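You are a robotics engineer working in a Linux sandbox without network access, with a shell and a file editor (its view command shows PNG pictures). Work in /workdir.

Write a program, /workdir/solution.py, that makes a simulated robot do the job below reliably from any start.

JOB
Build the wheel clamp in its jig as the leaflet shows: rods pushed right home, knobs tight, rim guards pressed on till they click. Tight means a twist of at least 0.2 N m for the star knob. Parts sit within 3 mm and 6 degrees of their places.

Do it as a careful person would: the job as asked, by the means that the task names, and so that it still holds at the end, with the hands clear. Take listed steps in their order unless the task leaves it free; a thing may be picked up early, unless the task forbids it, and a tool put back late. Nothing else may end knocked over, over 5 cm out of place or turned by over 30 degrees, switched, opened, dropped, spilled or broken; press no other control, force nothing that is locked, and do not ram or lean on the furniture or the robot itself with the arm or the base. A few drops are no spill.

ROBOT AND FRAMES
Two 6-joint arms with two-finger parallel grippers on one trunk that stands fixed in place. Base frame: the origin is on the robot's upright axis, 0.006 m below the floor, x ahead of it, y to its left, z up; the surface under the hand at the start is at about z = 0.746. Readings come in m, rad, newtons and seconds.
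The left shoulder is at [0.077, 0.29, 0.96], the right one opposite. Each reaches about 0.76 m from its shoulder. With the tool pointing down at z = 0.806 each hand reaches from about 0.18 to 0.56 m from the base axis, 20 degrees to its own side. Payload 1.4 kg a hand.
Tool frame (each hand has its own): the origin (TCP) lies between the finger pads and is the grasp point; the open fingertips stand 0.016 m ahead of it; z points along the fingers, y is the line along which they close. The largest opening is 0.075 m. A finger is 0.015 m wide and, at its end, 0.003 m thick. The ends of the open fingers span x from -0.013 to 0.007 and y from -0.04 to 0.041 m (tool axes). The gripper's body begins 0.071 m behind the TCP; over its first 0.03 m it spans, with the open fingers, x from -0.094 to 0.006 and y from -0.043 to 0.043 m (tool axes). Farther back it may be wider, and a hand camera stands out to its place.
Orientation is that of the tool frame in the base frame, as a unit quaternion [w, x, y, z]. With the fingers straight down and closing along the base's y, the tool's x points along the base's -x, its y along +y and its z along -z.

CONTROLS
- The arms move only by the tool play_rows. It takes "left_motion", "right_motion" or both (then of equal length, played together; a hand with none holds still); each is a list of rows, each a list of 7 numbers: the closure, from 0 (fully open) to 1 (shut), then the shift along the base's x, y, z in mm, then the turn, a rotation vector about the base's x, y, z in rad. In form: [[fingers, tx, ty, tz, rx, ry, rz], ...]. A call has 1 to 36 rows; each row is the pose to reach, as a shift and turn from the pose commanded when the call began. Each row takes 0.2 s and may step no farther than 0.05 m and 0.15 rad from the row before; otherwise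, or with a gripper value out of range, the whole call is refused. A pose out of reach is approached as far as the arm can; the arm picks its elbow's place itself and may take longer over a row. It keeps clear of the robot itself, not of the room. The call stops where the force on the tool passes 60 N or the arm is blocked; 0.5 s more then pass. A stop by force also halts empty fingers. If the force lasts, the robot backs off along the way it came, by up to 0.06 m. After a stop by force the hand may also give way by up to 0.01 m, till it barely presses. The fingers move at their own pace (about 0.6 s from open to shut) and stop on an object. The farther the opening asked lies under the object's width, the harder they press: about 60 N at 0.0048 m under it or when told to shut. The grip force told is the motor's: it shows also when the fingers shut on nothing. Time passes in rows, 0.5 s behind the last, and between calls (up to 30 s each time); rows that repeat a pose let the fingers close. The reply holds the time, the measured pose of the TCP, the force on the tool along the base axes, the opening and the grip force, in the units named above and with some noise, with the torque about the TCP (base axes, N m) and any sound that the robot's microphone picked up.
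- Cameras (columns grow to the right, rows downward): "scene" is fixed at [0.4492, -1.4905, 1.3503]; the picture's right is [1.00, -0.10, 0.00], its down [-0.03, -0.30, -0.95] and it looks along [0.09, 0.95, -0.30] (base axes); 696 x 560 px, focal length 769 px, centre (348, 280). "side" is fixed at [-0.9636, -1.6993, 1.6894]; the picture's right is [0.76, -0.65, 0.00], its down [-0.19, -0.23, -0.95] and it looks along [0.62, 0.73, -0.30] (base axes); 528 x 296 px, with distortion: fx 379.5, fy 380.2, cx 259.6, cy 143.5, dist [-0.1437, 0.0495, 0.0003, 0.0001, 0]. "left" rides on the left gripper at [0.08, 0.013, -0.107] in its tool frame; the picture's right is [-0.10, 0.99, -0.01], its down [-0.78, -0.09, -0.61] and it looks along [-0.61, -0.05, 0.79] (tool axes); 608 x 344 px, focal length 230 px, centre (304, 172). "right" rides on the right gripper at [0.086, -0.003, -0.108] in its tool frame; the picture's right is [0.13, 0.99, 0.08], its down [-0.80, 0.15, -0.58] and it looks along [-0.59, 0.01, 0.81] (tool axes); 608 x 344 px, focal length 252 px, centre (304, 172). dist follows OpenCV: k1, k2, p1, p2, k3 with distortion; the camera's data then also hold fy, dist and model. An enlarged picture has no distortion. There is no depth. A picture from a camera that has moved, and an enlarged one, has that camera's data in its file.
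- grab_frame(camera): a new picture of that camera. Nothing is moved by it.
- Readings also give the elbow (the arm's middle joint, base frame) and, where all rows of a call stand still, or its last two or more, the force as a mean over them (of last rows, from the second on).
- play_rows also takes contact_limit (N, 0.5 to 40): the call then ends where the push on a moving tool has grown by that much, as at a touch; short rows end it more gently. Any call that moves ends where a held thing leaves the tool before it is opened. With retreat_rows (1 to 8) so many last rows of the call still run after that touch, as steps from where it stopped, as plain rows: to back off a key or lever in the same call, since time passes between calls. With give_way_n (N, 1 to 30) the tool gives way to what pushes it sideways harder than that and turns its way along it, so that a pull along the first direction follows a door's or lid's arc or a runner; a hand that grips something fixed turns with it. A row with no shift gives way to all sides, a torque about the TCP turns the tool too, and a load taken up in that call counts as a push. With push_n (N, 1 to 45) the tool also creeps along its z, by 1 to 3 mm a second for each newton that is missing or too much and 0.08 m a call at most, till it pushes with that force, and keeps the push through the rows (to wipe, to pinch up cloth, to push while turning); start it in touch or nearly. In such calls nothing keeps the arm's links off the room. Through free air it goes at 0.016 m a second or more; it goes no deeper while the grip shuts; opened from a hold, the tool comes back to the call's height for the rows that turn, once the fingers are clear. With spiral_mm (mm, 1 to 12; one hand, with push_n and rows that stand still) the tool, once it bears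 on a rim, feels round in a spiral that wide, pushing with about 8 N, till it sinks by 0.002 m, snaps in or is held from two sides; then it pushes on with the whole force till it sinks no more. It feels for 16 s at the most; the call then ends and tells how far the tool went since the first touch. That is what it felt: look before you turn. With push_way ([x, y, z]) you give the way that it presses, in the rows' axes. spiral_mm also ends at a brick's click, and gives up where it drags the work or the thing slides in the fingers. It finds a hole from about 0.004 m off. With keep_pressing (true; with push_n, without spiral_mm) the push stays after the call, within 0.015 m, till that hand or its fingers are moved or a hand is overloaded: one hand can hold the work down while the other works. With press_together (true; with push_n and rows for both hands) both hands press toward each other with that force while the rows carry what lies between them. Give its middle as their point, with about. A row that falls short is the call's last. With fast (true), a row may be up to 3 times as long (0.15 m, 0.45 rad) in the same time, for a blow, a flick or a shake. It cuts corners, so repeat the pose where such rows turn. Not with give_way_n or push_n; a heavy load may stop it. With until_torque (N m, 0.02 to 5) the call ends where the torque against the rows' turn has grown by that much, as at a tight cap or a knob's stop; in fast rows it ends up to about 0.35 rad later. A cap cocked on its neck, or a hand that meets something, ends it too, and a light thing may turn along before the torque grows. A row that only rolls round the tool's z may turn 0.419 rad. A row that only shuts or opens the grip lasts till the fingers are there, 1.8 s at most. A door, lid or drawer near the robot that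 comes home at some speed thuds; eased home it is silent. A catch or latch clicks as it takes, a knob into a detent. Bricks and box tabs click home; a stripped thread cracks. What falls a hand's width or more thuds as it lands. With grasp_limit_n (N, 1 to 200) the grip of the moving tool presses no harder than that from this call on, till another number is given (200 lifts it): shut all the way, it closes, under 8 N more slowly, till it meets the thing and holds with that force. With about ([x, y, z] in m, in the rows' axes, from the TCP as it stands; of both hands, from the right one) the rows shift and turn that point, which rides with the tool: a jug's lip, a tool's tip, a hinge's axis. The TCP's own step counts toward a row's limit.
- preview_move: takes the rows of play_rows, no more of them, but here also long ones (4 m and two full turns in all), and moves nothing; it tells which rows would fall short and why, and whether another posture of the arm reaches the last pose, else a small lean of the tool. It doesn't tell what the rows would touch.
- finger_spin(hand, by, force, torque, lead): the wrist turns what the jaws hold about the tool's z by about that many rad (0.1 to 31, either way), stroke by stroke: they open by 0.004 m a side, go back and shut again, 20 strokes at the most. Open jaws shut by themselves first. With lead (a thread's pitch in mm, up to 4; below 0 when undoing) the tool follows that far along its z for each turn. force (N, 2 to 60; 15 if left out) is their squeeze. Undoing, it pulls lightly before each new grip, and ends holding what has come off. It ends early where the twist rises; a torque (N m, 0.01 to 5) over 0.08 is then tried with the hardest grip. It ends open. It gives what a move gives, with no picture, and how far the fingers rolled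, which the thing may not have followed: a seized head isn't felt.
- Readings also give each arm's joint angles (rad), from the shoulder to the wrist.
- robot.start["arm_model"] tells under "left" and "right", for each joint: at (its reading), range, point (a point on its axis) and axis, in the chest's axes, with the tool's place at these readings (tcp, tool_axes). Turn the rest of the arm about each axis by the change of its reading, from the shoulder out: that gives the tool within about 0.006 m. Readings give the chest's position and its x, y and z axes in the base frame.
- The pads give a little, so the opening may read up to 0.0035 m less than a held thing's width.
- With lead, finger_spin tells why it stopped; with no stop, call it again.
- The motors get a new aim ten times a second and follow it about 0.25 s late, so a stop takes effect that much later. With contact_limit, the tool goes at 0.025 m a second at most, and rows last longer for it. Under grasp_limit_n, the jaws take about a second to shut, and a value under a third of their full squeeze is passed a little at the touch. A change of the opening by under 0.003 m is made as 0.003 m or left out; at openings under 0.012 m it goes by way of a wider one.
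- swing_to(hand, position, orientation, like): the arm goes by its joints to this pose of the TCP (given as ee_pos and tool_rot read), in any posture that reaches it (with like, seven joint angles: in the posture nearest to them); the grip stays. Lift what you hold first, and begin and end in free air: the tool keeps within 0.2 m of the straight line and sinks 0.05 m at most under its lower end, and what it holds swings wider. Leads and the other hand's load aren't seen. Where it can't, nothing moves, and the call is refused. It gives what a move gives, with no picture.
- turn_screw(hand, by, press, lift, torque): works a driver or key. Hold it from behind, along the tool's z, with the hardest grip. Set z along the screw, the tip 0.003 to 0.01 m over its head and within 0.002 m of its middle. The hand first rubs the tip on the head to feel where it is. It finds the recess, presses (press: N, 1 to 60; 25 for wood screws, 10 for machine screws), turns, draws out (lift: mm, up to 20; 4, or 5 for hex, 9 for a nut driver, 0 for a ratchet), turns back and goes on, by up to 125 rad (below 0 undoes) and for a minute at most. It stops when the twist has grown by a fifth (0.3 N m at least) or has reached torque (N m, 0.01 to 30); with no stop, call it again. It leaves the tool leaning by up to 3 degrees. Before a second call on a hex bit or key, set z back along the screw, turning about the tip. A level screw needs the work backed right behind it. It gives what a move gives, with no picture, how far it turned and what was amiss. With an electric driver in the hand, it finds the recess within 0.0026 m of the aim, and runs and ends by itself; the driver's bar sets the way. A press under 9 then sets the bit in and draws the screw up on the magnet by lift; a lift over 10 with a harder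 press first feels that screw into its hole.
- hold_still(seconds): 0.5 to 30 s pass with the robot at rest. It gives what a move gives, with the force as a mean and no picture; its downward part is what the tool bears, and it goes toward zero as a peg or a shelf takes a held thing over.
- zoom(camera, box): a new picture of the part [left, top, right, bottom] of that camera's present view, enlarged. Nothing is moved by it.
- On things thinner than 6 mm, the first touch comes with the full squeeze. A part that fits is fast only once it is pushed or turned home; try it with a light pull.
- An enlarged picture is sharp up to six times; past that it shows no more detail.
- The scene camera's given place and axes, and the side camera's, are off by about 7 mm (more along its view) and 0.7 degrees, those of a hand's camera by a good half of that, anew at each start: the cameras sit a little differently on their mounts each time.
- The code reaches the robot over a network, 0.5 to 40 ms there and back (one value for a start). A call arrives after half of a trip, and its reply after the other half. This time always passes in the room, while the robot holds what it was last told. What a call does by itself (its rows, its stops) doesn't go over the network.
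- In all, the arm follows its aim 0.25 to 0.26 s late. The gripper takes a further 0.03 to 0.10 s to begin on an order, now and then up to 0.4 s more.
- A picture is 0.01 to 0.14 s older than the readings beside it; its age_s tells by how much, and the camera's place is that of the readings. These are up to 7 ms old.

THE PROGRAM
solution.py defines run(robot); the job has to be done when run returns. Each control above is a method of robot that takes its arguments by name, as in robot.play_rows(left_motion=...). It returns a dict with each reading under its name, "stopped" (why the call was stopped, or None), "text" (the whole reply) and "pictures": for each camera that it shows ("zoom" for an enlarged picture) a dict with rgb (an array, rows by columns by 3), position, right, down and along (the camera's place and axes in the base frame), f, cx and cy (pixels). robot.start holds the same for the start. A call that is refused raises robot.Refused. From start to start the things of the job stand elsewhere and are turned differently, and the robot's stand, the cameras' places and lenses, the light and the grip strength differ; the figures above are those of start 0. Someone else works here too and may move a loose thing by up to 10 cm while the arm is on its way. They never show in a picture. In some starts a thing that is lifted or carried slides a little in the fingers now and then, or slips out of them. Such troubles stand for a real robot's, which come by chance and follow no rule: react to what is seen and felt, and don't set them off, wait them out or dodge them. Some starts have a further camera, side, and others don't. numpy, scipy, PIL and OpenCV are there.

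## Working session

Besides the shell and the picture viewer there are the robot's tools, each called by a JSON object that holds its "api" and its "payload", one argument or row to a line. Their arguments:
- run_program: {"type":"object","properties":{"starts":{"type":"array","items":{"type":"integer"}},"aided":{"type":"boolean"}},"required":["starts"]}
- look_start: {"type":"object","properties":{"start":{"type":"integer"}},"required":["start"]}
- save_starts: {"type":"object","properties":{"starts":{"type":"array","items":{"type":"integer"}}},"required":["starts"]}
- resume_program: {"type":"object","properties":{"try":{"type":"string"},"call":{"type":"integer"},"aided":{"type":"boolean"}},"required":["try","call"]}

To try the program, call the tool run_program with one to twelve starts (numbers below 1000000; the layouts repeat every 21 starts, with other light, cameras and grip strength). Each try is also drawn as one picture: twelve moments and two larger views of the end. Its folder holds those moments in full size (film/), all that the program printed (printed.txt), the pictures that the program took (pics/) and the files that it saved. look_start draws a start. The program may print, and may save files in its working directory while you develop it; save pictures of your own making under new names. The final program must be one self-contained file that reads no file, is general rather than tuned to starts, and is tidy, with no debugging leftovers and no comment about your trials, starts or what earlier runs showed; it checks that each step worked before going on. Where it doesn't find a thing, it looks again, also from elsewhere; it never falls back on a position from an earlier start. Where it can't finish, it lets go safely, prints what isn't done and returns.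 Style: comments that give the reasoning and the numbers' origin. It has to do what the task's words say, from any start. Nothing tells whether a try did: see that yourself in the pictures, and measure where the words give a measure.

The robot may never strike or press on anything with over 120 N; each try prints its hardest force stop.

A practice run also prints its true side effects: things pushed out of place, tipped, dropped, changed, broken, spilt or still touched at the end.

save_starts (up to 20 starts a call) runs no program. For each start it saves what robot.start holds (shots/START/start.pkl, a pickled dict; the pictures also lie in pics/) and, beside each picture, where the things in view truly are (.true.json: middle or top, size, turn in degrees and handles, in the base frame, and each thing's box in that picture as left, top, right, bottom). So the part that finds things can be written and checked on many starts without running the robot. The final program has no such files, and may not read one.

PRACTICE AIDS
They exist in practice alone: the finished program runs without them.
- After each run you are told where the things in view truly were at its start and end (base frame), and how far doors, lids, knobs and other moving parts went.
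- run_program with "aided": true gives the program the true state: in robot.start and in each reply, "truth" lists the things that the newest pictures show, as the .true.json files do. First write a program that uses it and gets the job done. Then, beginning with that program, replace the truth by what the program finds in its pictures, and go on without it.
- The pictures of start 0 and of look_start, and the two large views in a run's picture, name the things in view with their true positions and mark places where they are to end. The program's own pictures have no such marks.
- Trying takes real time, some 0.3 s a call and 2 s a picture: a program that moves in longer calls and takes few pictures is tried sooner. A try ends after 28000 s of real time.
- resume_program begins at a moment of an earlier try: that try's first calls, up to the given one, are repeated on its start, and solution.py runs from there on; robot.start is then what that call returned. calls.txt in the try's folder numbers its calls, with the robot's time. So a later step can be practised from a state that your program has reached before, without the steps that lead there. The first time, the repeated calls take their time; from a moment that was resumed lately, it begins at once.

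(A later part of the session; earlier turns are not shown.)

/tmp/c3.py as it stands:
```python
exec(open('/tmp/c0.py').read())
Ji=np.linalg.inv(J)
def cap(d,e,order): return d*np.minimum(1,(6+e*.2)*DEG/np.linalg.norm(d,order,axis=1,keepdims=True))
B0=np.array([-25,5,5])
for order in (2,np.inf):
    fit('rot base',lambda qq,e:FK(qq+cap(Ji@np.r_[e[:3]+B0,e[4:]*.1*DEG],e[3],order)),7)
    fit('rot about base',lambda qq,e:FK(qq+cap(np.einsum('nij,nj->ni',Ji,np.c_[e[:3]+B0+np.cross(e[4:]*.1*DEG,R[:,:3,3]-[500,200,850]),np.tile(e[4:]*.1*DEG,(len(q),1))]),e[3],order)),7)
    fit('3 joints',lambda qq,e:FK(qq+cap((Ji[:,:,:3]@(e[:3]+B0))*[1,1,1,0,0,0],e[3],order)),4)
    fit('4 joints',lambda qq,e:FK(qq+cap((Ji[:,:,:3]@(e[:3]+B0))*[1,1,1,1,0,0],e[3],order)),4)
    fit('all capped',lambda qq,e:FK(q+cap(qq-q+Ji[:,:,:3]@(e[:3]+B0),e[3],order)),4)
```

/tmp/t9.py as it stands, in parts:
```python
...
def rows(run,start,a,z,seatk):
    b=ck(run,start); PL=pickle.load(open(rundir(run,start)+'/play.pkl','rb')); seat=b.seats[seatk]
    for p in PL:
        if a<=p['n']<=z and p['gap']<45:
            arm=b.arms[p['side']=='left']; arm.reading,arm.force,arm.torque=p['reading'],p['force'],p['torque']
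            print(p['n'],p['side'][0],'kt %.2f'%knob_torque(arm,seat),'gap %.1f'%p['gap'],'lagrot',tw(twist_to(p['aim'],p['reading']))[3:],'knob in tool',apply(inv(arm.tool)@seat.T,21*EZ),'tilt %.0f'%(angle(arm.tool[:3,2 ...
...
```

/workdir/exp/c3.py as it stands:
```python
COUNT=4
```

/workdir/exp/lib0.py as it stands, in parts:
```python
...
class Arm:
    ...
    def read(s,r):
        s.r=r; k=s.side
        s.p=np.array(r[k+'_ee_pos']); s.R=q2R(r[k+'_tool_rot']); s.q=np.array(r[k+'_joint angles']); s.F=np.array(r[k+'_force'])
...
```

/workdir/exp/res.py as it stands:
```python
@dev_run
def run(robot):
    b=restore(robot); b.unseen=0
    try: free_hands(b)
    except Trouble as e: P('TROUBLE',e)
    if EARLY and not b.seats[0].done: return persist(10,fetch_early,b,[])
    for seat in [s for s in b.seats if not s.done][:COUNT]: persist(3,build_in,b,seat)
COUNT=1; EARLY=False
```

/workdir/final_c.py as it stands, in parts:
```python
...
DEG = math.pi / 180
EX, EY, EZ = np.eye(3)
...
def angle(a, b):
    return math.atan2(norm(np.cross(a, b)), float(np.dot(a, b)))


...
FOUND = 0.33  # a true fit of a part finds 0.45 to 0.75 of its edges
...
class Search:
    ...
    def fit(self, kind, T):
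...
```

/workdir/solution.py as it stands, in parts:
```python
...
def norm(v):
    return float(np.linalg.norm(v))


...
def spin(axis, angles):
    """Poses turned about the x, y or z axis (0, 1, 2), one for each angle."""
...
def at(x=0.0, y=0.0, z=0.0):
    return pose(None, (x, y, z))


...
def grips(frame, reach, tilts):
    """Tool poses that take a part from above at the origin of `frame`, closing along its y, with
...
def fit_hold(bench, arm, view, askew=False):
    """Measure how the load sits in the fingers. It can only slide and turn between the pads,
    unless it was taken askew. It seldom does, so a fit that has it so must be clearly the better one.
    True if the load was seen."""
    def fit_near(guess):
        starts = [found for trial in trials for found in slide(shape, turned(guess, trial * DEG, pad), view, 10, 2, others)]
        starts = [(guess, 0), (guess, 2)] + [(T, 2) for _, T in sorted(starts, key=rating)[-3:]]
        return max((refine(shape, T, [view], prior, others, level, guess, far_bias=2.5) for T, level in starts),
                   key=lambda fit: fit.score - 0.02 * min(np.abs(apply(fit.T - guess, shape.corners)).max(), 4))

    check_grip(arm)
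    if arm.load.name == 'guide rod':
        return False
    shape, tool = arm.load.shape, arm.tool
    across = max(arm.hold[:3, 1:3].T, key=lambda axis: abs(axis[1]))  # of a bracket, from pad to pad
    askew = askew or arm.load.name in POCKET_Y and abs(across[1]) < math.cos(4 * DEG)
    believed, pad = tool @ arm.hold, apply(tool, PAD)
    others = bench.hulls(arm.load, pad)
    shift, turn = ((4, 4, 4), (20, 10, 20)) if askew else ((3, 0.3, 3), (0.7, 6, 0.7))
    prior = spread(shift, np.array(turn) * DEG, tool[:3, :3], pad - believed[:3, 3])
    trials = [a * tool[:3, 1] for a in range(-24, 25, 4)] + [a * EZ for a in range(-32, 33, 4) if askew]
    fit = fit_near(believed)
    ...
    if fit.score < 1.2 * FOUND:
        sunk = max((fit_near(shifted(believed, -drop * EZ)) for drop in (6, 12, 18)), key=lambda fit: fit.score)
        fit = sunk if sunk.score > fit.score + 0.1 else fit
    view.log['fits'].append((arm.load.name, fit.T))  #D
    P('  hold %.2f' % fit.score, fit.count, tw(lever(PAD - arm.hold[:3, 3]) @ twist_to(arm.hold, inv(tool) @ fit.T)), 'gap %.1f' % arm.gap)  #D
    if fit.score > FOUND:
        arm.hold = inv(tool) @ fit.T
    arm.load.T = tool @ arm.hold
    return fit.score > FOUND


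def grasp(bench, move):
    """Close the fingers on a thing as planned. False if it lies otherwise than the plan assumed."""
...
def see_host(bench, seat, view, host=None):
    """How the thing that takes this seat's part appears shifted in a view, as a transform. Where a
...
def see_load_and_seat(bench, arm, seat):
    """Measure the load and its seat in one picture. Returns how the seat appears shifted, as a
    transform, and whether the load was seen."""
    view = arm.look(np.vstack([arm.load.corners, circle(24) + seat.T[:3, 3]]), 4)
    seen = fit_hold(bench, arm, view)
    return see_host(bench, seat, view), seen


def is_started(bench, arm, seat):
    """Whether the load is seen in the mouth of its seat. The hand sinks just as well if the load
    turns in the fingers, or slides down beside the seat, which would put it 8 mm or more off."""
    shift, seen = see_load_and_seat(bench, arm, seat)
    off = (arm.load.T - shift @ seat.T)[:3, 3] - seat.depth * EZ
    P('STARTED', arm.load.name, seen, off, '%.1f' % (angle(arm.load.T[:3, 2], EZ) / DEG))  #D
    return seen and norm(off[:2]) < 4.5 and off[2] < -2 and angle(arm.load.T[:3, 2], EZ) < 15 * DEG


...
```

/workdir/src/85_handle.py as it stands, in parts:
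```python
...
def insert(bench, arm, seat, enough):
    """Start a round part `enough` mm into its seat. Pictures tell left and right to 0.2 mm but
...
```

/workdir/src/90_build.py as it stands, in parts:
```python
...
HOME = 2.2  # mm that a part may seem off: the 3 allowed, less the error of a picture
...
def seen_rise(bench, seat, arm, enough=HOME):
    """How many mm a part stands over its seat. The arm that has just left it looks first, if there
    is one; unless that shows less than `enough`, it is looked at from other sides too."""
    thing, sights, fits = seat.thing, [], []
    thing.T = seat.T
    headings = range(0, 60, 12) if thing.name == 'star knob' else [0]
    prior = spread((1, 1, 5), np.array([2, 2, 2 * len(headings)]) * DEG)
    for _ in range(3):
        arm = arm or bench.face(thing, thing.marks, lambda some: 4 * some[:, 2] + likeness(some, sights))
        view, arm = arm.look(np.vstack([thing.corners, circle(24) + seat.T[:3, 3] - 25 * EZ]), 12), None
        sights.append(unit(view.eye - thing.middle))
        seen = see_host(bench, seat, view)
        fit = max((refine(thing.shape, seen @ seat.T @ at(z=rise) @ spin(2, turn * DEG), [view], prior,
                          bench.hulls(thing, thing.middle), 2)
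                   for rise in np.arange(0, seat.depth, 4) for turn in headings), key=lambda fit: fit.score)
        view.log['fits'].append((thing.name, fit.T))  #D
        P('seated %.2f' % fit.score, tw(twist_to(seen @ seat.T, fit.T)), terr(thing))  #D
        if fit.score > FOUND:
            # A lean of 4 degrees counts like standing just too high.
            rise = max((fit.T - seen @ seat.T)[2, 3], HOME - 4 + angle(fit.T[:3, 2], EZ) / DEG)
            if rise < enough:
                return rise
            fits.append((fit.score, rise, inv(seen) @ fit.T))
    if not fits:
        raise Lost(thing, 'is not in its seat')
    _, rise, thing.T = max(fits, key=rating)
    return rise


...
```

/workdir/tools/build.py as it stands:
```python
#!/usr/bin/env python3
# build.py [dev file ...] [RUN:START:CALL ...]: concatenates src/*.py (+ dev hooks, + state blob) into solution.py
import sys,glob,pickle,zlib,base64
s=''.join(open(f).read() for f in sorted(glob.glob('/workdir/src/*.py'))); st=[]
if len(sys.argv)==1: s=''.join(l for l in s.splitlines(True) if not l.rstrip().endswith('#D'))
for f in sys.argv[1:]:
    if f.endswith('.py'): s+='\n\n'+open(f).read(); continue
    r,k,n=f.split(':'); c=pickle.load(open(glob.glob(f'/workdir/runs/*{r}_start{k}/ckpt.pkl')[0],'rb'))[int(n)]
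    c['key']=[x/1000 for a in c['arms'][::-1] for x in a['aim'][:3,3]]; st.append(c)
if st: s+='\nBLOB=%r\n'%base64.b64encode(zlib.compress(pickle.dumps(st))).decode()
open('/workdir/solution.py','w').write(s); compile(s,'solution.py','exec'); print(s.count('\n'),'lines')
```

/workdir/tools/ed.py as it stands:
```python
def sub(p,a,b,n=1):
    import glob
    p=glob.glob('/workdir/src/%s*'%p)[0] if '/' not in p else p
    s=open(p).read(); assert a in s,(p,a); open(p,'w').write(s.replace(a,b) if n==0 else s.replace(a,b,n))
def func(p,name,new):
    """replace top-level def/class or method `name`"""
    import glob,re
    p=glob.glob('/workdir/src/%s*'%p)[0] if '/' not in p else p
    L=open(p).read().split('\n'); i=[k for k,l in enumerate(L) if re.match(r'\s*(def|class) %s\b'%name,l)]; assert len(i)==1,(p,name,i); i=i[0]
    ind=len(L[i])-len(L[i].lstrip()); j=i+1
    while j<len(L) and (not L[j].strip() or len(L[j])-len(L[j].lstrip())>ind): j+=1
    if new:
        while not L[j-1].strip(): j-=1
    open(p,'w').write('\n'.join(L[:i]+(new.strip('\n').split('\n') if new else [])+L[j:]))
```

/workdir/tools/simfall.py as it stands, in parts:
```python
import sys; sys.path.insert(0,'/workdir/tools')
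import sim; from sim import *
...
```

```bash
cd /workdir && python3 - <<'EOF'
import sys; sys.path.insert(0,'/workdir/tools')
from ed import *
sub('90_','''        if fit.score > FOUND:
            # A lean of 4 degrees counts like standing just too high.
            rise = max((fit.T - seen @ seat.T)[2, 3], HOME - 4 + angle(fit.T[:3, 2], EZ) / DEG)
''','''        rise = (fit.T - seen @ seat.T)[2, 3]
        if fit.score > FOUND and rise > -2 * HOME:
            # A lean of 4 degrees counts like standing just too high.
            rise = max(rise, HOME - 4 + angle(fit.T[:3, 2], EZ) / DEG)
''')
EOF
echo "COUNT=8" > exp/c3.py; python3 tools/build.py exp/hook.py exp/res.py exp/c3.py 079:56:763
```

```text
3256 lines
```

{"api": "resume_program", "payload": {
  "try": "079_start56",
  "call": 1162
}}

```text
start 56: the program ran to its end; ended at 2444 s after 382 calls; force stops 0; side effects: none; picture: runs/080_start56/film.png
truly, at the start (base frame, m): end bracket middle [0.527, 0.324, 0.751], turned -23.0 degrees; head carriage middle [0.314, 0.227, 0.758], turned -77.0 degrees; sliding bracket middle [0.412, 0.396, 0.758], turned 24.0 degrees; guide rod middle [0.238, 0.002, 0.743], turned 1.0 degrees; guide rod middle [0.352, -0.012, 0.743], turned 178.0 degrees; clamp claw middle [0.597, -0.341, 0.767], turned 52.0 degrees; clamp claw middle [0.637, -0.288, 0.767], turned 19.0 degrees; clamp claw middle [0.437, -0.212, 0.767], turned 59.0 degrees; clamp claw middle [0.517, -0.313, 0.767], turned -64.0 degrees; star knob middle [0.3, -0.438, 0.758], turned -140.0 degrees; star knob middle [0.448, -0.386, 0.751], turned 170.0 degrees; rim guard middle [0.284, -0.155, 0.745], turned -131.0 degrees; rim guard middle [0.245, -0.258, 0.745],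 turned 7.0 degrees; rim guard middle [0.367, -0.194, 0.745], turned -106.0 degrees; rim guard middle [0.4, -0.555, 0.745], turned -117.0 degrees
truly, at the end (base frame, m): end bracket middle [0.458, 0.135, 0.783], turned -88.0 degrees; head carriage middle [0.462, 0.012, 0.79], turned -88.0 degrees; sliding bracket middle [0.466, -0.11, 0.79], turned 92.0 degrees; guide rod middle [0.425, -0.01, 0.782], turned 2.0 degrees; guide rod middle [0.5, -0.008, 0.782], turned -178.0 degrees; clamp claw middle [0.539, -0.107, 0.81], turned 77.0 degrees; clamp claw middle [0.393, -0.112, 0.81], turned 22.0 degrees; clamp claw middle [0.53, 0.135, 0.81], turned -65.0 degrees; clamp claw middle [0.384, 0.131, 0.81], turned -64.0 degrees; star knob middle [0.466, -0.11, 0.813], turned 83.0 degrees; star knob middle [0.462, 0.012, 0.813], turned 179.0 degrees; rim guard middle [0.539, -0.107, 0.841], turned -89.0 degrees; rim guard middle [0.393, -0.112, 0.841], turned 139.0 degrees; rim guard middle [0.384, 0.131, 0.841], turned -85.0 degrees; rim guard middle [0.53, 0.135, 0.841], turned -139.0 degrees; leaflet middle [0.704, -0.006, 0.869], turned -107.0 degrees
```

```bash
cd /workdir && tools/lg 080 56 0 4000 "CKPT|TROUBLE|STARTED|MISSED|rror" | head -60; grep -B2 STARTED runs/080_start56/printed.txt runs/079_start56/printed.txt -h | grep -E "hold|host" | cut -c1-110
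```

```text
[32] STARTED clamp claw True [-0.35 -0.2 -12.24] 1.3
[38] CKPT far claw of the end bracket
[66] STARTED clamp claw True [-0.13 -0.12 -11.26] 1.9
[72] CKPT far claw of the sliding bracket
[104] STARTED clamp claw True [-0.3 -1.34 -11.37] 0.8
[110] CKPT near claw of the end bracket
[136] STARTED clamp claw True [0.82 -0.01 -7.91] 0.5
[142] CKPT near claw of the sliding bracket
[191] STARTED rim guard True [1.08 -0.27 -11.94] 0.3
[199] CKPT rim guard on the far claw of the end bracket
[202] TROUBLE the rim guard is gone from its place
[241] STARTED rim guard True [1.17 -0.13 -10.53] 0.7
[249] CKPT rim guard on the far claw of the sliding bracket
[309] MISSED
[322] STARTED rim guard True [-1.32 -1.79 -10.72] 0.3
[331] CKPT rim guard on the near claw of the end bracket
[375] STARTED rim guard True [0.06 -1.71 -9.62] 0.7
[382] CKPT rim guard on the near claw of the sliding bracket
[32 1951s]   hold 0.43 142 [-0.2  -0.06  0.42  0.23  0.17 -0.17] gap 14.6
[32 1951s]   host 0.54 249 [ 0.29 -1.11  2.07 -0.52  0.39 -0.27] end b
[66 1994s]   hold 0.50 142 [-0.08  0.01  0.26 -0.08  0.21  0.2 ] gap 14.8
[66 1994s]   host 0.58 265 [-0.36 -1.09  2.27 -0.71 -0.34 -0.33] slidi
[104 2036s]   hold 0.46 181 [-0.22  0.14  0.22 -0.22 -0.13  0.14] gap 14.6
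[104 2036s]   host 0.60 229 [-1.2   0.92  0.2   1.2   0.01 -0.35] end b
[136 2079s]   hold 0.45 154 [-0.16  0.02  0.14 -0.12 -0.42  0.  ] gap 14.8
[136 2079s]   host 0.66 169 [-1.54  1.05  0.41 -0.09 -0.93 -0.27] slidi
[191 2168s]   hold 0.65 207 [ 0.02  0.01 -0.03 -0.02  0.05  0.01] gap 16.4
[191 2168s]   host 0.54 122 [-3.46 -0.83  2.42  0.22 -0.46  0.01] clamp
[241 2248s]   hold 0.70 227 [ 0.04  0.03 -0.03  0.04  0.06 -0.14] gap 16.4
[241 2248s]   host 0.68 179 [-1.29 -0.21  1.3  -0.33 -0.03 -0.29] slidi
[322 2356s]   hold 0.60 164 [ 0.26  0.04 -0.24 -0.08  0.43 -0.06] gap 16.4
[322 2356s]   host 0.51 171 [ 0.62 -0.84  4.21  1.21 -0.88  0.04] clamp
[375 2436s]   hold 0.64 163 [ 0.09 -0.   -0.07  0.    0.18  0.04] gap 16.4
[375 2436s]   host 0.57 173 [-1.15  1.28  3.5   1.25 -1.3   0.01] clamp
[344 1200s]   hold 0.60 204 [ 0.02  0.01 -0.04 -0.01  0.02  0.03] gap 29.9
[344 1200s]   host 0.72 201 [-0.13 -0.01  1.47  0.94  0.17  0.2 ] head 
[589 1598s]   hold 0.55 249 [ 0.03 -0.   -0.01 -0.08 -0.02 -0.16] gap 33.2
[589 1598s]   host 0.71 207 [-0.06  0.28  1.75 -1.06  0.13  0.25] slidi
```

```bash
cd /workdir; python3 - <<'EOF'
import glob,re,collections,numpy as np
S=collections.defaultdict(list)
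for f in glob.glob('runs/0[4-8]*/printed.txt'):
    name=None; L=open(f).read().split('\n')
    for i,l in enumerate(L):
        m=re.search(r'\] move ([a-z ]+) \[',l)
        if m: name=m.group(1)
        m=re.search(r'\]   hold ([\d.]+)',l)
        if m and i+1<len(L) and 'host' in L[i+1]: S[name].append(float(m.group(1)))
for k,v in S.items(): print(k,len(v),np.percentile(v,[0,1,5,25,50]).round(2),(np.array(v)<.33).sum())
EOF
```

```text
head carriage 318 [0.18 0.18 0.2  0.47 0.49] 28
end bracket 260 [0.36 0.4  0.42 0.47 0.5 ] 0
sliding bracket 280 [0.37 0.42 0.44 0.47 0.5 ] 0
star knob 534 [0.42 0.47 0.52 0.57 0.6 ] 0
clamp claw 1067 [0.34 0.36 0.39 0.43 0.46] 0
rim guard 968 [0.33 0.38 0.44 0.52 0.63] 0
```

```bash
cd /workdir && python3 - <<'EOF'
import sys; sys.path.insert(0,'/workdir/tools')
from ed import *
sub('85_','''    True if the load was seen."""''','''    Returns the share of the load's edges that were found."""''')
sub('85_','''    if arm.load.name == 'guide rod':
        return False
''','''    if arm.load.name == 'guide rod':
        return 0
''')
sub('85_','''    return fit.score > FOUND


def grasp''','''    return fit.score


def grasp''')
sub('85_','''    transform, and whether the load was seen."""''','''    transform, and how well the load was seen."""''')
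sub('85_','''    seen = fit_hold(bench, arm, view)
    return see_host(bench, seat, view), seen
''','''    score = fit_hold(bench, arm, view)
    return see_host(bench, seat, view), score
''')
sub('85_','''    shift, seen = see_load_and_seat''','''    shift, score = see_load_and_seat''')
sub('85_','''arm.load.name, seen, off,''','''arm.load.name, '%.2f' % score, off,''')
sub('85_','''    return seen and norm(off[:2])''','''    return score > 0.7 * FOUND and norm(off[:2])''')
EOF
python3 tools/build.py; awk 'length>125{print FILENAME": "FNR": "length}' solution.py; awk 'length>125' solution.py; python3 -m pyflakes solution.py 2>&1 | head; grep -n "BIAS\|ckpt\|P(" solution.py | head
```

```text
3137 lines
solution.py: 485: 132
solution.py: 910: 126
    rough += [(abs(lean) / 3 + abs(x) / 8, width + 0.4 * abs(lean), grips(way @ at(x, 0, 22) @ spin(0, lean * DEG), 7, (0, 15, 30)))
                findings.append((0, T[:3, 2], along[rows[last]] + 0.8 * radius * slant + sign * (3 - half), 0.7 + slant ** 2))
python3.13: No module named pyflakes
```

```bash
cd /workdir && python3 - <<'EOF'
import sys; sys.path.insert(0,'/workdir/tools')
from ed import *
sub('25_','''    rough += [(abs(lean) / 3 + abs(x) / 8, width + 0.4 * abs(lean), grips(way @ at(x, 0, 22) @ spin(0, lean * DEG), 7, (0, 15, 30)))
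''','''    rough += [(abs(lean) / 3 + abs(x) / 8, width + 0.4 * abs(lean),
               grips(way @ at(x, 0, 22) @ spin(0, lean * DEG), 7, (0, 15, 30)))
''')
sub('30_','''                findings.append((0, T[:3, 2], along[rows[last]] + 0.8 * radius * slant + sign * (3 - half), 0.7 + slant ** 2))
''','''                findings.append((0, T[:3, 2], along[rows[last]] + 0.8 * radius * slant + sign * (3 - half),
                                 0.7 + slant ** 2))
''')
EOF
python3 tools/build.py; cp solution.py final_d.py
```

```text
3139 lines
```

{"api": "run_program", "payload": {
  "starts": [91,92,93,107,127]
}}

```text
start 91: the program ran to its end; ended at 1865 s after 1239 calls; force stops 0; side effects: none; picture: runs/081_start91/film.png
truly, at the start (base frame, m): end bracket middle [0.582, 0.305, 0.746], turned -35.0 degrees; head carriage middle [0.273, 0.255, 0.753], turned -16.0 degrees; sliding bracket middle [0.413, 0.311, 0.753], turned -124.0 degrees; guide rod middle [0.296, -0.057, 0.751], turned -176.0 degrees; guide rod middle [0.378, -0.088, 0.737], turned -177.0 degrees; clamp claw middle [0.518, -0.403, 0.763], turned 116.0 degrees; clamp claw middle [0.483, -0.468, 0.763], turned 171.0 degrees; clamp claw middle [0.625, -0.152, 0.763], turned 33.0 degrees; clamp claw middle [0.254, -0.19, 0.763], turned -53.0 degrees; star knob middle [0.546, -0.24, 0.746], turned 65.0 degrees; star knob middle [0.602, -0.294, 0.746], turned -46.0 degrees; rim guard middle [0.265, -0.276, 0.74], turned 158.0 degrees; rim guard middle [0.314, -0.281, 0.74], turned -94.0 degrees; rim guard middle [0.34, -0.479, 0.75], turned -99.0 degrees; rim guard middle [0.421, -0.552, 0.74], turned 39.0 degrees
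truly, at the end (base frame, m): end bracket middle [0.478, 0.089, 0.779], turned -86.0 degrees; head carriage middle [0.487, -0.039, 0.786], turned -86.0 degrees; sliding bracket middle [0.495, -0.166, 0.786], turned -87.0 degrees; guide rod middle [0.527, -0.059, 0.779], turned -176.0 degrees; guide rod middle [0.449, -0.064, 0.779], turned -176.0 degrees; clamp claw middle [0.572, -0.161, 0.807], turned 34.0 degrees; clamp claw middle [0.402, 0.083, 0.807], turned -154.0 degrees; clamp claw middle [0.554, 0.093, 0.807], turned 114.0 degrees; clamp claw middle [0.419, -0.17, 0.807], turned -55.0 degrees; star knob middle [0.487, -0.039, 0.81], turned -83.0 degrees; star knob middle [0.495, -0.166, 0.81], turned 127.0 degrees; rim guard middle [0.419, -0.17, 0.839], turned 133.0 degrees; rim guard middle [0.572, -0.161, 0.839], turned -100.0 degrees; rim guard middle [0.554, 0.093, 0.839], turned -90.0 degrees; rim guard middle [0.402, 0.083, 0.839], turned -115.0 degrees
The clamp is built.

start 92: the program ran to its end; ended at 2554 s after 1501 calls; force stops 0; side effects: wc guard0 on the floor; wc knob0 is still touched; picture: runs/081_start92/film.png
truly, at the start (base frame, m): end bracket middle [0.666, 0.368, 0.754], turned 148.0 degrees; head carriage middle [0.426, 0.538, 0.761], turned 78.0 degrees; sliding bracket middle [0.459, 0.358, 0.761], turned -74.0 degrees; guide rod middle [0.3, 0.119, 0.759], turned -2.0 degrees; guide rod middle [0.36, 0.113, 0.754], turned -93.0 degrees; clamp claw middle [0.245, -0.399, 0.771], turned 123.0 degrees; clamp claw middle [0.259, 0.123, 0.771], turned -54.0 degrees; clamp claw middle [0.561, -0.174, 0.771], turned -171.0 degrees; clamp claw middle [0.431, -0.338, 0.771], turned 68.0 degrees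; star knob middle [0.609, 0.01, 0.754], turned 95.0 degrees; star knob middle [0.576, -0.123, 0.754], turned -168.0 degrees; rim guard middle [0.271, -0.082, 0.748], turned 161.0 degrees; rim guard middle [0.257, -0.213, 0.748], turned -22.0 degrees; rim guard middle [0.241, -0.257, 0.748], turned 35.0 degrees; rim guard middle [0.256, -0.344, 0.748], turned -17.0 degrees
truly, at the end (base frame, m): end bracket middle [0.495, 0.246, 0.787], turned -92.0 degrees; head carriage middle [0.492, 0.12, 0.794], turned 88.0 degrees; sliding bracket middle [0.489, -0.005, 0.794], turned -92.0 degrees; guide rod middle [0.453, 0.099, 0.786], turned -2.0 degrees; guide rod middle [0.53, 0.097, 0.786], turned -2.0 degrees; clamp claw middle [0.245, -0.399, 0.771], turned 123.0 degrees; clamp claw middle [0.259, 0.123, 0.771], turned -54.0 degrees; clamp claw middle [0.561, -0.174, 0.771], turned -171.0 degrees; clamp claw middle [0.348, -0.415, 0.771], turned 73.0 degrees; star knob middle [0.609, -0.076, 0.755], turned 79.0 degrees; rim guard middle [0.257, -0.213, 0.748], turned -22.0 degrees; rim guard middle [0.241, -0.257, 0.748], turned 35.0 degrees; rim guard middle [0.256, -0.344, 0.748], turned -17.0 degrees
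Trying again: the star knob is gone from its place
Trying again: the right arm did not get there (stopped in row 7 (right hand): the held thing left the tool; the commanded pose is now the measured one)
Trying again: the right arm did not get there (stopped in row 7 (right hand): the held thing left the tool; the commanded pose is now the measured one)
Trying again: the left arm did not get there (stopped in row 8 (left hand): the held thing left the tool; the commanded pose is now the measured one)
Trying again: a star knob was not found
Trying again: a star knob was not found
Trying again: a star knob was not found
Trying again: a star knob was not found
Trying again: a star knob was not found
Stopped: a star knob was not found. Not done: star knob of the head carriage, star knob of the sliding bracket, far claw of the end bracket, far claw of the sliding bracket, near claw of the end bracket, near claw of the sliding bracket, rim guard on the far claw of the end bracket, rim guard on the far claw of the sliding bracket, rim guard on the near claw of the end bracket, rim guard on the near claw of the sliding bracket.

start 93: the program ran to its end; ended at 1964 s after 1280 calls; force stops 0; side effects: none; picture: runs/081_start93/film.png
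truly, at the start (base frame, m): end bracket middle [0.624, 0.384, 0.757], turned 62.0 degrees; head carriage middle [0.375, 0.269, 0.764], turned -45.0 degrees; sliding bracket middle [0.658, 0.209, 0.764], turned -167.0 degrees; guide rod middle [0.315, -0.003, 0.748], turned 180.0 degrees; guide rod middle [0.394, 0.004, 0.762], turned -180.0 degrees; clamp claw middle [0.629, -0.297, 0.773], turned -30.0 degrees; clamp claw middle [0.468, -0.34, 0.773], turned 4.0 degrees; clamp claw middle [0.478, -0.209, 0.773], turned 84.0 degrees; clamp claw middle [0.462, -0.395, 0.773], turned 66.0 degrees; star knob middle [0.679, -0.206, 0.757], turned -110.0 degrees; star knob middle [0.532, -0.257, 0.757], turned -139.0 degrees; rim guard middle [0.426, -0.212, 0.751], turned -86.0 degrees; rim guard middle [0.352, -0.373, 0.758], turned 72.0 degrees; rim guard middle [0.317, -0.46, 0.751], turned -79.0 degrees; rim guard middle [0.46, -0.544, 0.751], turned -19.0 degrees
truly, at the end (base frame, m): end bracket middle [0.536, 0.136, 0.79], turned -90.0 degrees; head carriage middle [0.537, 0.009, 0.797], turned -90.0 degrees; sliding bracket middle [0.538, -0.116, 0.797], turned -90.0 degrees; guide rod middle [0.498, -0.013, 0.789], turned 0.0 degrees; guide rod middle [0.576, -0.012, 0.789], turned -180.0 degrees; clamp claw middle [0.613, -0.117, 0.818], turned -35.0 degrees; clamp claw middle [0.461, 0.135, 0.818], turned 33.0 degrees; clamp claw middle [0.463, -0.117, 0.818], turned 132.0 degrees; star knob middle [0.538, -0.116, 0.82], turned 2.0 degrees; star knob middle [0.537, 0.009, 0.82], turned 17.0 degrees; rim guard middle [0.613, -0.117, 0.849], turned -109.0 degrees; rim guard middle [0.463, -0.117, 0.849], turned 150.0 degrees; rim guard middle [0.461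, 0.135, 0.849], turned 79.0 degrees
The clamp is built.

start 107: the program ran to its end; ended at 3913 s after 2455 calls; force stops 0; side effects: none; picture: runs/081_start107/film.png
truly, at the start (base frame, m): end bracket middle [0.663, 0.159, 0.757], turned -19.0 degrees; head carriage middle [0.365, 0.48, 0.764], turned 179.0 degrees; sliding bracket middle [0.495, 0.393, 0.764], turned 158.0 degrees; guide rod middle [0.316, 0.148, 0.749], turned 180.0 degrees; guide rod middle [0.393, 0.106, 0.762], turned 178.0 degrees; clamp claw middle [0.545, 0.076, 0.781], turned -173.0 degrees; clamp claw middle [0.412, -0.452, 0.773], turned -79.0 degrees; clamp claw middle [0.452, -0.089, 0.773], turned 169.0 degrees; clamp claw middle [0.549, -0.273, 0.773], turned -98.0 degrees; star knob middle [0.666, -0.079, 0.757], turned -121.0 degrees; star knob middle [0.629, -0.147, 0.757], turned -159.0 degrees; rim guard middle [0.348, -0.1, 0.751], turned 137.0 degrees; rim guard middle [0.335, -0.235, 0.759], turned 8.0 degrees; rim guard middle [0.352, -0.193, 0.761], turned -94.0 degrees; rim guard middle [0.355, -0.266, 0.761], turned -115.0 degrees
truly, at the end (base frame, m): end bracket middle [0.543, 0.242, 0.789], turned -92.0 degrees; head carriage middle [0.538, 0.12, 0.796], turned 88.0 degrees; sliding bracket middle [0.533, -0.001, 0.796], turned 87.0 degrees; guide rod middle [0.5, 0.1, 0.788], turned 178.0 degrees; guide rod middle [0.574, 0.097, 0.788], turned 178.0 degrees; clamp claw middle [0.615, 0.238, 0.816], turned -99.0 degrees; clamp claw middle [0.483, 0.004, 0.82], turned -99.0 degrees; clamp claw middle [0.469, 0.244, 0.816], turned 160.0 degrees; clamp claw middle [0.606, -0.004, 0.816], turned -72.0 degrees; star knob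 middle [0.533, -0.001, 0.819], turned -138.0 degrees; rim guard middle [0.615, 0.238, 0.846], turned -153.0 degrees; rim guard middle [0.469, 0.244, 0.846], turned 93.0 degrees; rim guard middle [0.508, 0.005, 0.836], turned -117.0 degrees; rim guard middle [0.606, -0.004, 0.846], turned -111.0 degrees
Trying again: the end bracket is gone from its place
Trying again: the end bracket cannot be put down as it is held
Trying again: the guide rod is gone from its place
Trying again: the guide rod is gone from its place
Trying again: the left arm did not get there (stopped in row 2 (left hand): the held thing left the tool; the commanded pose is now the measured one)
Trying again: the left arm did not get there (stopped in row 2 (left hand): the held thing left the tool; the commanded pose is now the measured one)
Trying again: the left arm did not get there (stopped in row 2 (left hand): the held thing left the tool; the commanded pose is now the measured one)
Trying again: the rim guard is not in its seat
Trying again: the rim guard is not between the fingers
Trying again: the rim guard is not in its seat
Trying again: the rim guard is not in its seat
Trying again: the rim guard is not in its seat
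Trying again: the rim guard is not in its seat
Trying again: the rim guard is not in its seat
Stopped: the rim guard is not in its seat. Not done: rim guard on the near claw of the sliding bracket.

start 127: the program ran to its end; ended at 1886 s after 1262 calls; force stops 0; side effects: none; picture: runs/081_start127/film.png
truly, at the start (base frame, m): end bracket middle [0.699, 0.427, 0.753], turned 97.0 degrees; head carriage middle [0.501, 0.58, 0.76], turned -75.0 degrees; sliding bracket middle [0.648, 0.597, 0.76], turned -32.0 degrees; guide rod middle [0.378, 0.202, 0.757], turned 175.0 degrees; guide rod middle [0.428, 0.197, 0.757], turned 175.0 degrees; clamp claw middle [0.461, 0.126, 0.77], turned -68.0 degrees; clamp claw middle [0.514, -0.215, 0.77], turned 114.0 degrees; clamp claw middle [0.49, -0.051, 0.77], turned -16.0 degrees; clamp claw middle [0.687, -0.219, 0.77], turned -6.0 degrees; star knob middle [0.729, 0.008, 0.752], turned -172.0 degrees; star knob middle [0.615, -0.188, 0.752], turned 137.0 degrees; rim guard middle [0.343, -0.008, 0.746], turned -115.0 degrees; rim guard middle [0.348, -0.141, 0.756], turned -103.0 degrees; rim guard middle [0.413, -0.299, 0.746], turned -109.0 degrees; rim guard middle [0.366, -0.336, 0.746], turned 6.0 degrees
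truly, at the end (base frame, m): end bracket middle [0.581, 0.322, 0.787], turned -95.0 degrees; head carriage middle [0.569, 0.19, 0.794], turned -95.0 degrees; sliding bracket middle [0.558, 0.06, 0.794], turned -95.0 degrees; guide rod middle [0.607, 0.163, 0.786], turned -5.0 degrees; guide rod middle [0.527, 0.171, 0.786], turned 175.0 degrees; clamp claw middle [0.658, 0.313, 0.815], turned -76.0 degrees; clamp claw middle [0.503, 0.327, 0.815], turned -60.0 degrees; clamp claw middle [0.636, 0.053, 0.815], turned -20.0 degrees; clamp claw middle [0.48, 0.067, 0.815], turned -9.0 degrees; star knob middle [0.558, 0.06, 0.818], turned -170.0 degrees; star knob middle [0.569, 0.19, 0.818], turned -171.0 degrees; rim guard middle [0.636, 0.053, 0.848], turned -73.0 degrees; rim guard middle [0.658, 0.313, 0.848], turned 32.0 degrees; rim guard middle [0.48, 0.067, 0.848], turned 156.0 degrees; rim guard middle [0.503, 0.327, 0.848], turned 151.0 degrees
The clamp is built.
```

View /workdir/runs/081_start92/film.png

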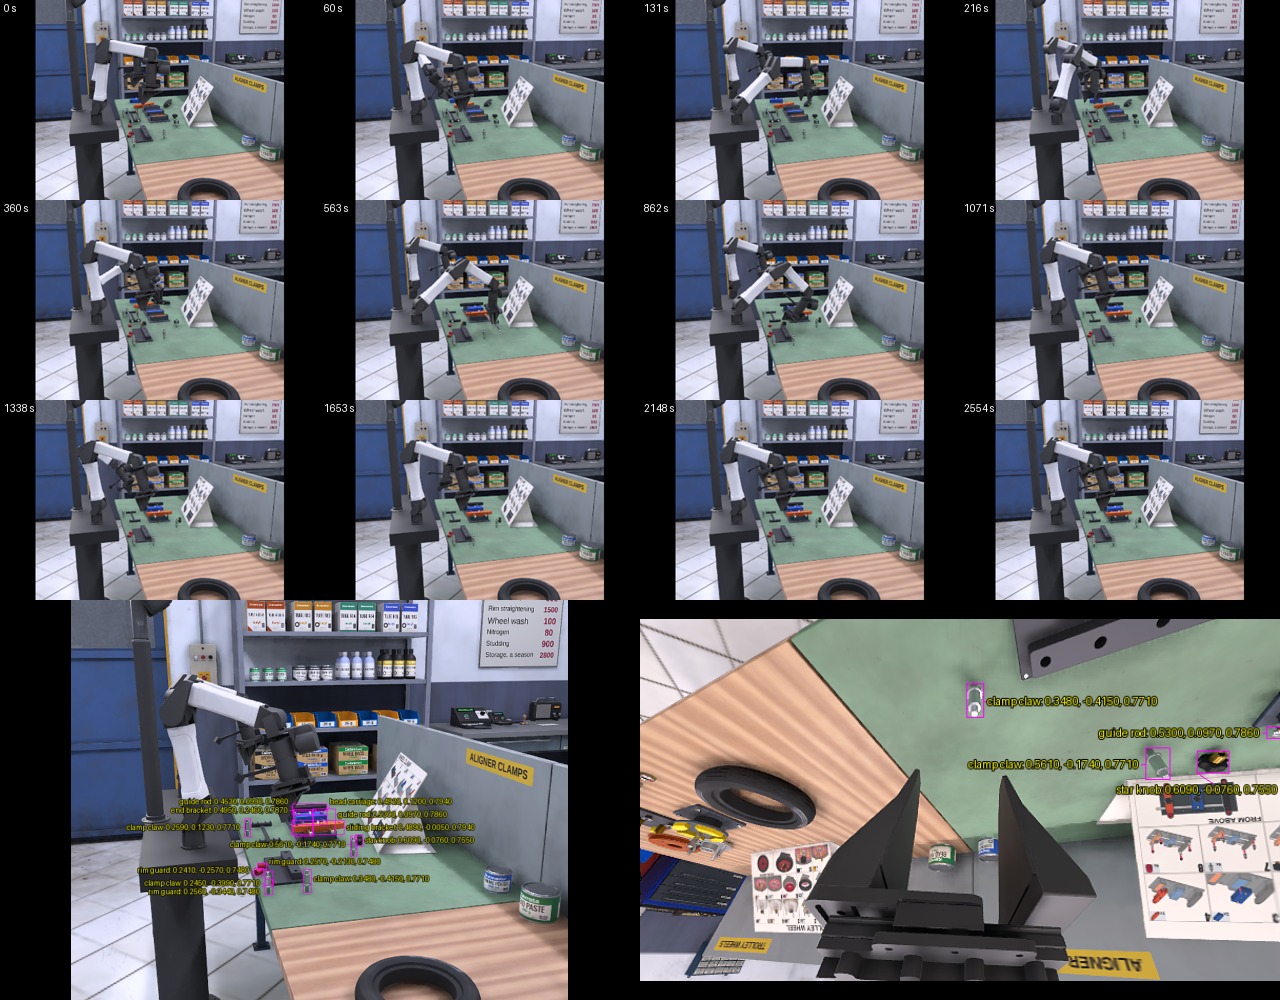

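View /workdir/runs/081_start107/film.png

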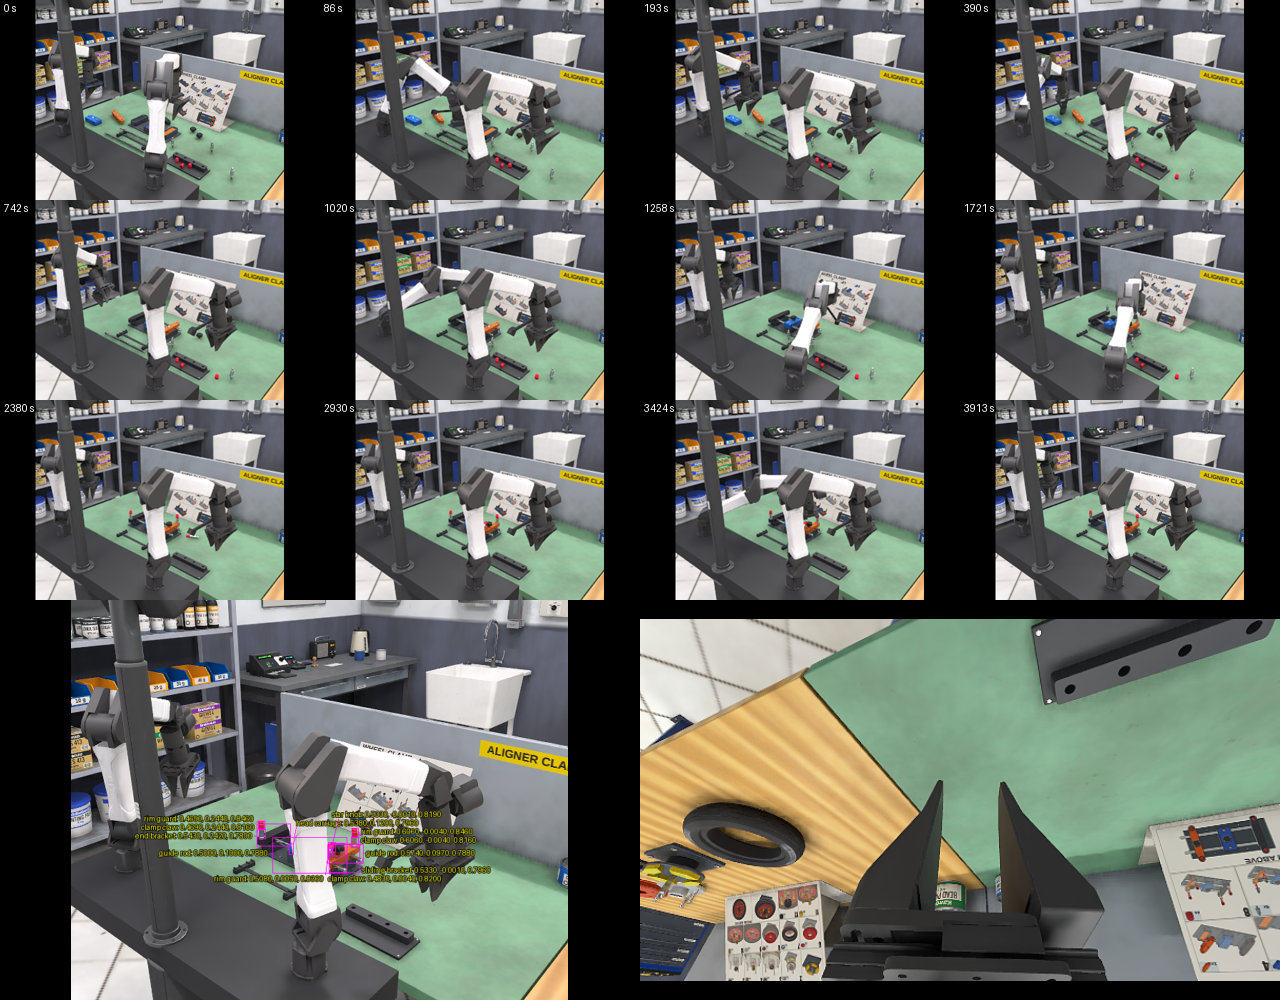

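```bash
cd /workdir; cat tools/mont.py; cat /tmp/k.py; cat runs/081_start92/pics/$(ls runs/081_start92/pics | grep json | head -3 | tail -1); grep -v "play_rows$\|zoom$\|grab_frame$" runs/081_start92/calls.txt | head
```

```text
#!/usr/bin/env python3
import sys, cv2, numpy as np
# usage: mont.py out cols scale files...
out, cols, sc = sys.argv[1], int(sys.argv[2]), float(sys.argv[3])
fs=sys.argv[4:]
ims=[cv2.imread(f) for f in fs]
ims=[cv2.resize(i,None,fx=sc,fy=sc,interpolation=cv2.INTER_AREA if sc<1 else cv2.INTER_CUBIC) for i in ims]
h=max(i.shape[0] for i in ims); w=max(i.shape[1] for i in ims)
rows=(len(ims)+cols-1)//cols
M=np.zeros((rows*h,cols*w,3),np.uint8)
for k,i in enumerate(ims):
    y,x=(k//cols)*h,(k%cols)*w
    M[y:y+i.shape[0],x:x+i.shape[1]]=i
    p=fs[k].split('/')
    cv2.putText(M,(p[-3]+'/' if len(p)>2 else '')+p[-1][:-4],(x+3,y+12),0,0.4,(0,255,255),1)
cv2.imwrite(out,M)
# zooms that are centred on a point
import json,glob,numpy as np,sys
run=sys.argv[1]; p=np.array(list(map(float,sys.argv[2:5]))); tol=float(sys.argv[5])
out=[]
for f in sorted(glob.glob(f'runs/{run}/pics/*zoom.json'),key=lambda f:int(f.split('/')[-1].split('_')[0])):
    d=json.load(open(f))
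    ray=np.array(d['along'])+(304-d['cx'])/d['f']*np.array(d['right'])+(172-d['cy'])/d['f']*np.array(d['down']); ray/=np.linalg.norm(ray)
    if np.linalg.norm(np.cross(p-d['position'],ray))<tol: out.append(f.split('/')[-1].split('_')[0])
print(' '.join(out))
{"position": [0.0233, -1.7797, 1.3531], "right": [0.9657, -0.2595, 0.0], "down": [-0.061, -0.2269, -0.972], "along": [0.2523, 0.9387, -0.2349], "f": 769.3, "cx": 348.0, "cy": 280.0, "age_s": 0.103}
```

```bash
cd /workdir && python3 - <<'EOF'
import json,glob,numpy as np
for run,a,b in (('081_start92',480,760),):
    out=[]
    for f in sorted(glob.glob(f'runs/{run}/pics/*zoom.json'),key=lambda f:int(f.split('/')[-1].split('_')[0])):
        n=int(f.split('/')[-1].split('_')[0])
        if not a<=n<=b: continue
        d=json.load(open(f)); p=np.array(d['position'])
        ray=np.array(d['along'])+(304-d['cx'])/d['f']*np.array(d['right'])+(172-d['cy'])/d['f']*np.array(d['down'])
        q=p+ray*(0.77-p[2])/ray[2]
        out.append('%d:(%.0f,%.0f)'%(n,100*q[0],100*q[1]))
    print(' '.join(out))
EOF
python3 /tmp/k.py 081_start107 0.46 0.002 0.85 0.025; awk '$2>850&&$2<875' runs/081_start92/calls.txt | head -3
```

```text
481:(26,9) 484:(25,9) 489:(20,17) 492:(40,-25) 495:(49,-6) 497:(45,-3) 536:(48,1) 538:(58,-12) 540:(57,-13) 542:(57,-14) 548:(62,1) 552:(63,-9) 554:(55,-9) 556:(64,2) 559:(52,4) 561:(58,-5) 565:(36,-8) 568:(36,-8) 570:(36,-8) 574:(36,-8) 576:(36,-7) 584:(32,-4) 587:(36,-7) 589:(36,-7) 593:(36,-7) 600:(35,-9) 603:(26,-6) 605:(31,-2) 607:(30,-4) 610:(35,-4) 613:(40,29) 615:(40,23) 618:(58,12) 622:(49,5) 679:(52,11) 681:(65,10) 684:(33,-22) 686:(35,-22) 689:(33,12) 691:(33,13) 749:(52,11) 751:(65,10) 754:(33,-23) 756:(35,-22) 759:(33,12)
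024 153 368 369 371 373 382 588 823 824 826 828 830 835 1034 1174 1175 1177 1179 1181 1183 1185 1187 1191 1193 1196 1198 1200 1202 1204 1209 1215 1389 1396 1527 1528 1530 1532 1534 1536 1550 1552 1554 1556 1558 1560 1562 1567 1579 1581 1584 1586 1588 1591 1632 1673 1674 1676 1678 1680 1682 1684 1686 1691 1709 1711 1714 1718 1722 1725 1741 1743 1746 1749 1751 1754 1899 1901 1904 1906 1908 2058 2060 2063 2065 2067 2208 2210 2214 2216 2219 2240 2379 2381 2384 2386 2388 2529 2531 2533
511 850.5 s play_rows
512 850.5 s zoom
513 858.3 s play_rows
```

```bash
cd /workdir && p=runs/081_start92/pics; python3 tools/mont.py v/a.png 4 0.55 $(for n in 540 542 554 565 570 574 576 584 589 593 600 603 605 607 610 613; do echo $p/${n}_zoom.png; done); p=runs/081_start107/pics; python3 tools/mont.py v/b.png 4 0.55 $(for n in 1536 1550 1562 1567 1579 1588 1591 1632 1673 1686 1691 1709 1714 1722 1725 1743; do echo $p/${n}_zoom.png; done); sed -n '1560,1580p;1686,1712p' runs/081_start107/calls.txt | awk '{printf "%s:%s:%s ",$1,$2,substr($4,1,1)}'; echo; sed -n '586,616p' runs/081_start92/calls.txt | awk '{printf "%s:%s:%s ",$1,$2,substr($4,1,1)}'; ls runs/081_start92/pics | grep -E "^6[0-9][0-9]_left.png" | head -3
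```

```text
1560:2449.1:z 1561:2452.7:p 1562:2452.7:z 1563:2487.6:p 1564:2492.1:p 1565:2492.1:z 1566:2494.3:p 1567:2495.1:p 1568:2495.1:z 1569:2497.0:p 1570:2497.0:z 1571:2498.6:p 1572:2499.9:p 1573:2501.8:p 1574:2501.8:z 1575:2508.4:p 1576:2508.5:z 1577:2510.2:p 1578:2510.9:p 1579:2512.2:p 1580:2513.6:p 1686:2667.5:p 1687:2667.5:z 1688:2670.9:p 1689:2670.9:z 1690:2675.9:p 1691:2675.9:g 1692:2678.2:p 1693:2678.2:g 1694:2680.6:p 1695:2680.6:g 1696:2682.5:p 1697:2682.5:g 1698:2684.9:p 1699:2684.9:g 1700:2687.2:p 1701:2687.2:g 1702:2689.6:p 1703:2689.6:g 1704:2692.0:p 1705:2692.0:g 1706:2694.4:p 1707:2694.4:g 1708:2696.7:p 1709:2696.7:g 1710:2699.1:p 1711:2699.1:g 1712:2701.4:p 
586:980.0:p 587:980.0:g 588:982.4:p 589:982.4:g 590:984.8:p 591:984.8:g 592:987.2:p 593:987.2:g 594:989.7:p 595:989.7:g 596:993.2:p 597:993.2:g 598:996.6:p 599:998.5:p 600:998.5:g 601:1000.9:p 602:1000.9:g 603:1003.2:p 604:1003.2:g 605:1005.1:p 606:1005.1:g 607:1007.5:p 608:1007.5:g 609:1009.8:p 610:1009.9:g 611:1012.2:p 612:1012.2:g 613:1014.5:p 614:1014.5:g 615:1016.9:p 616:1016.9:g 652_left.png
654_left.png
656_left.png
```

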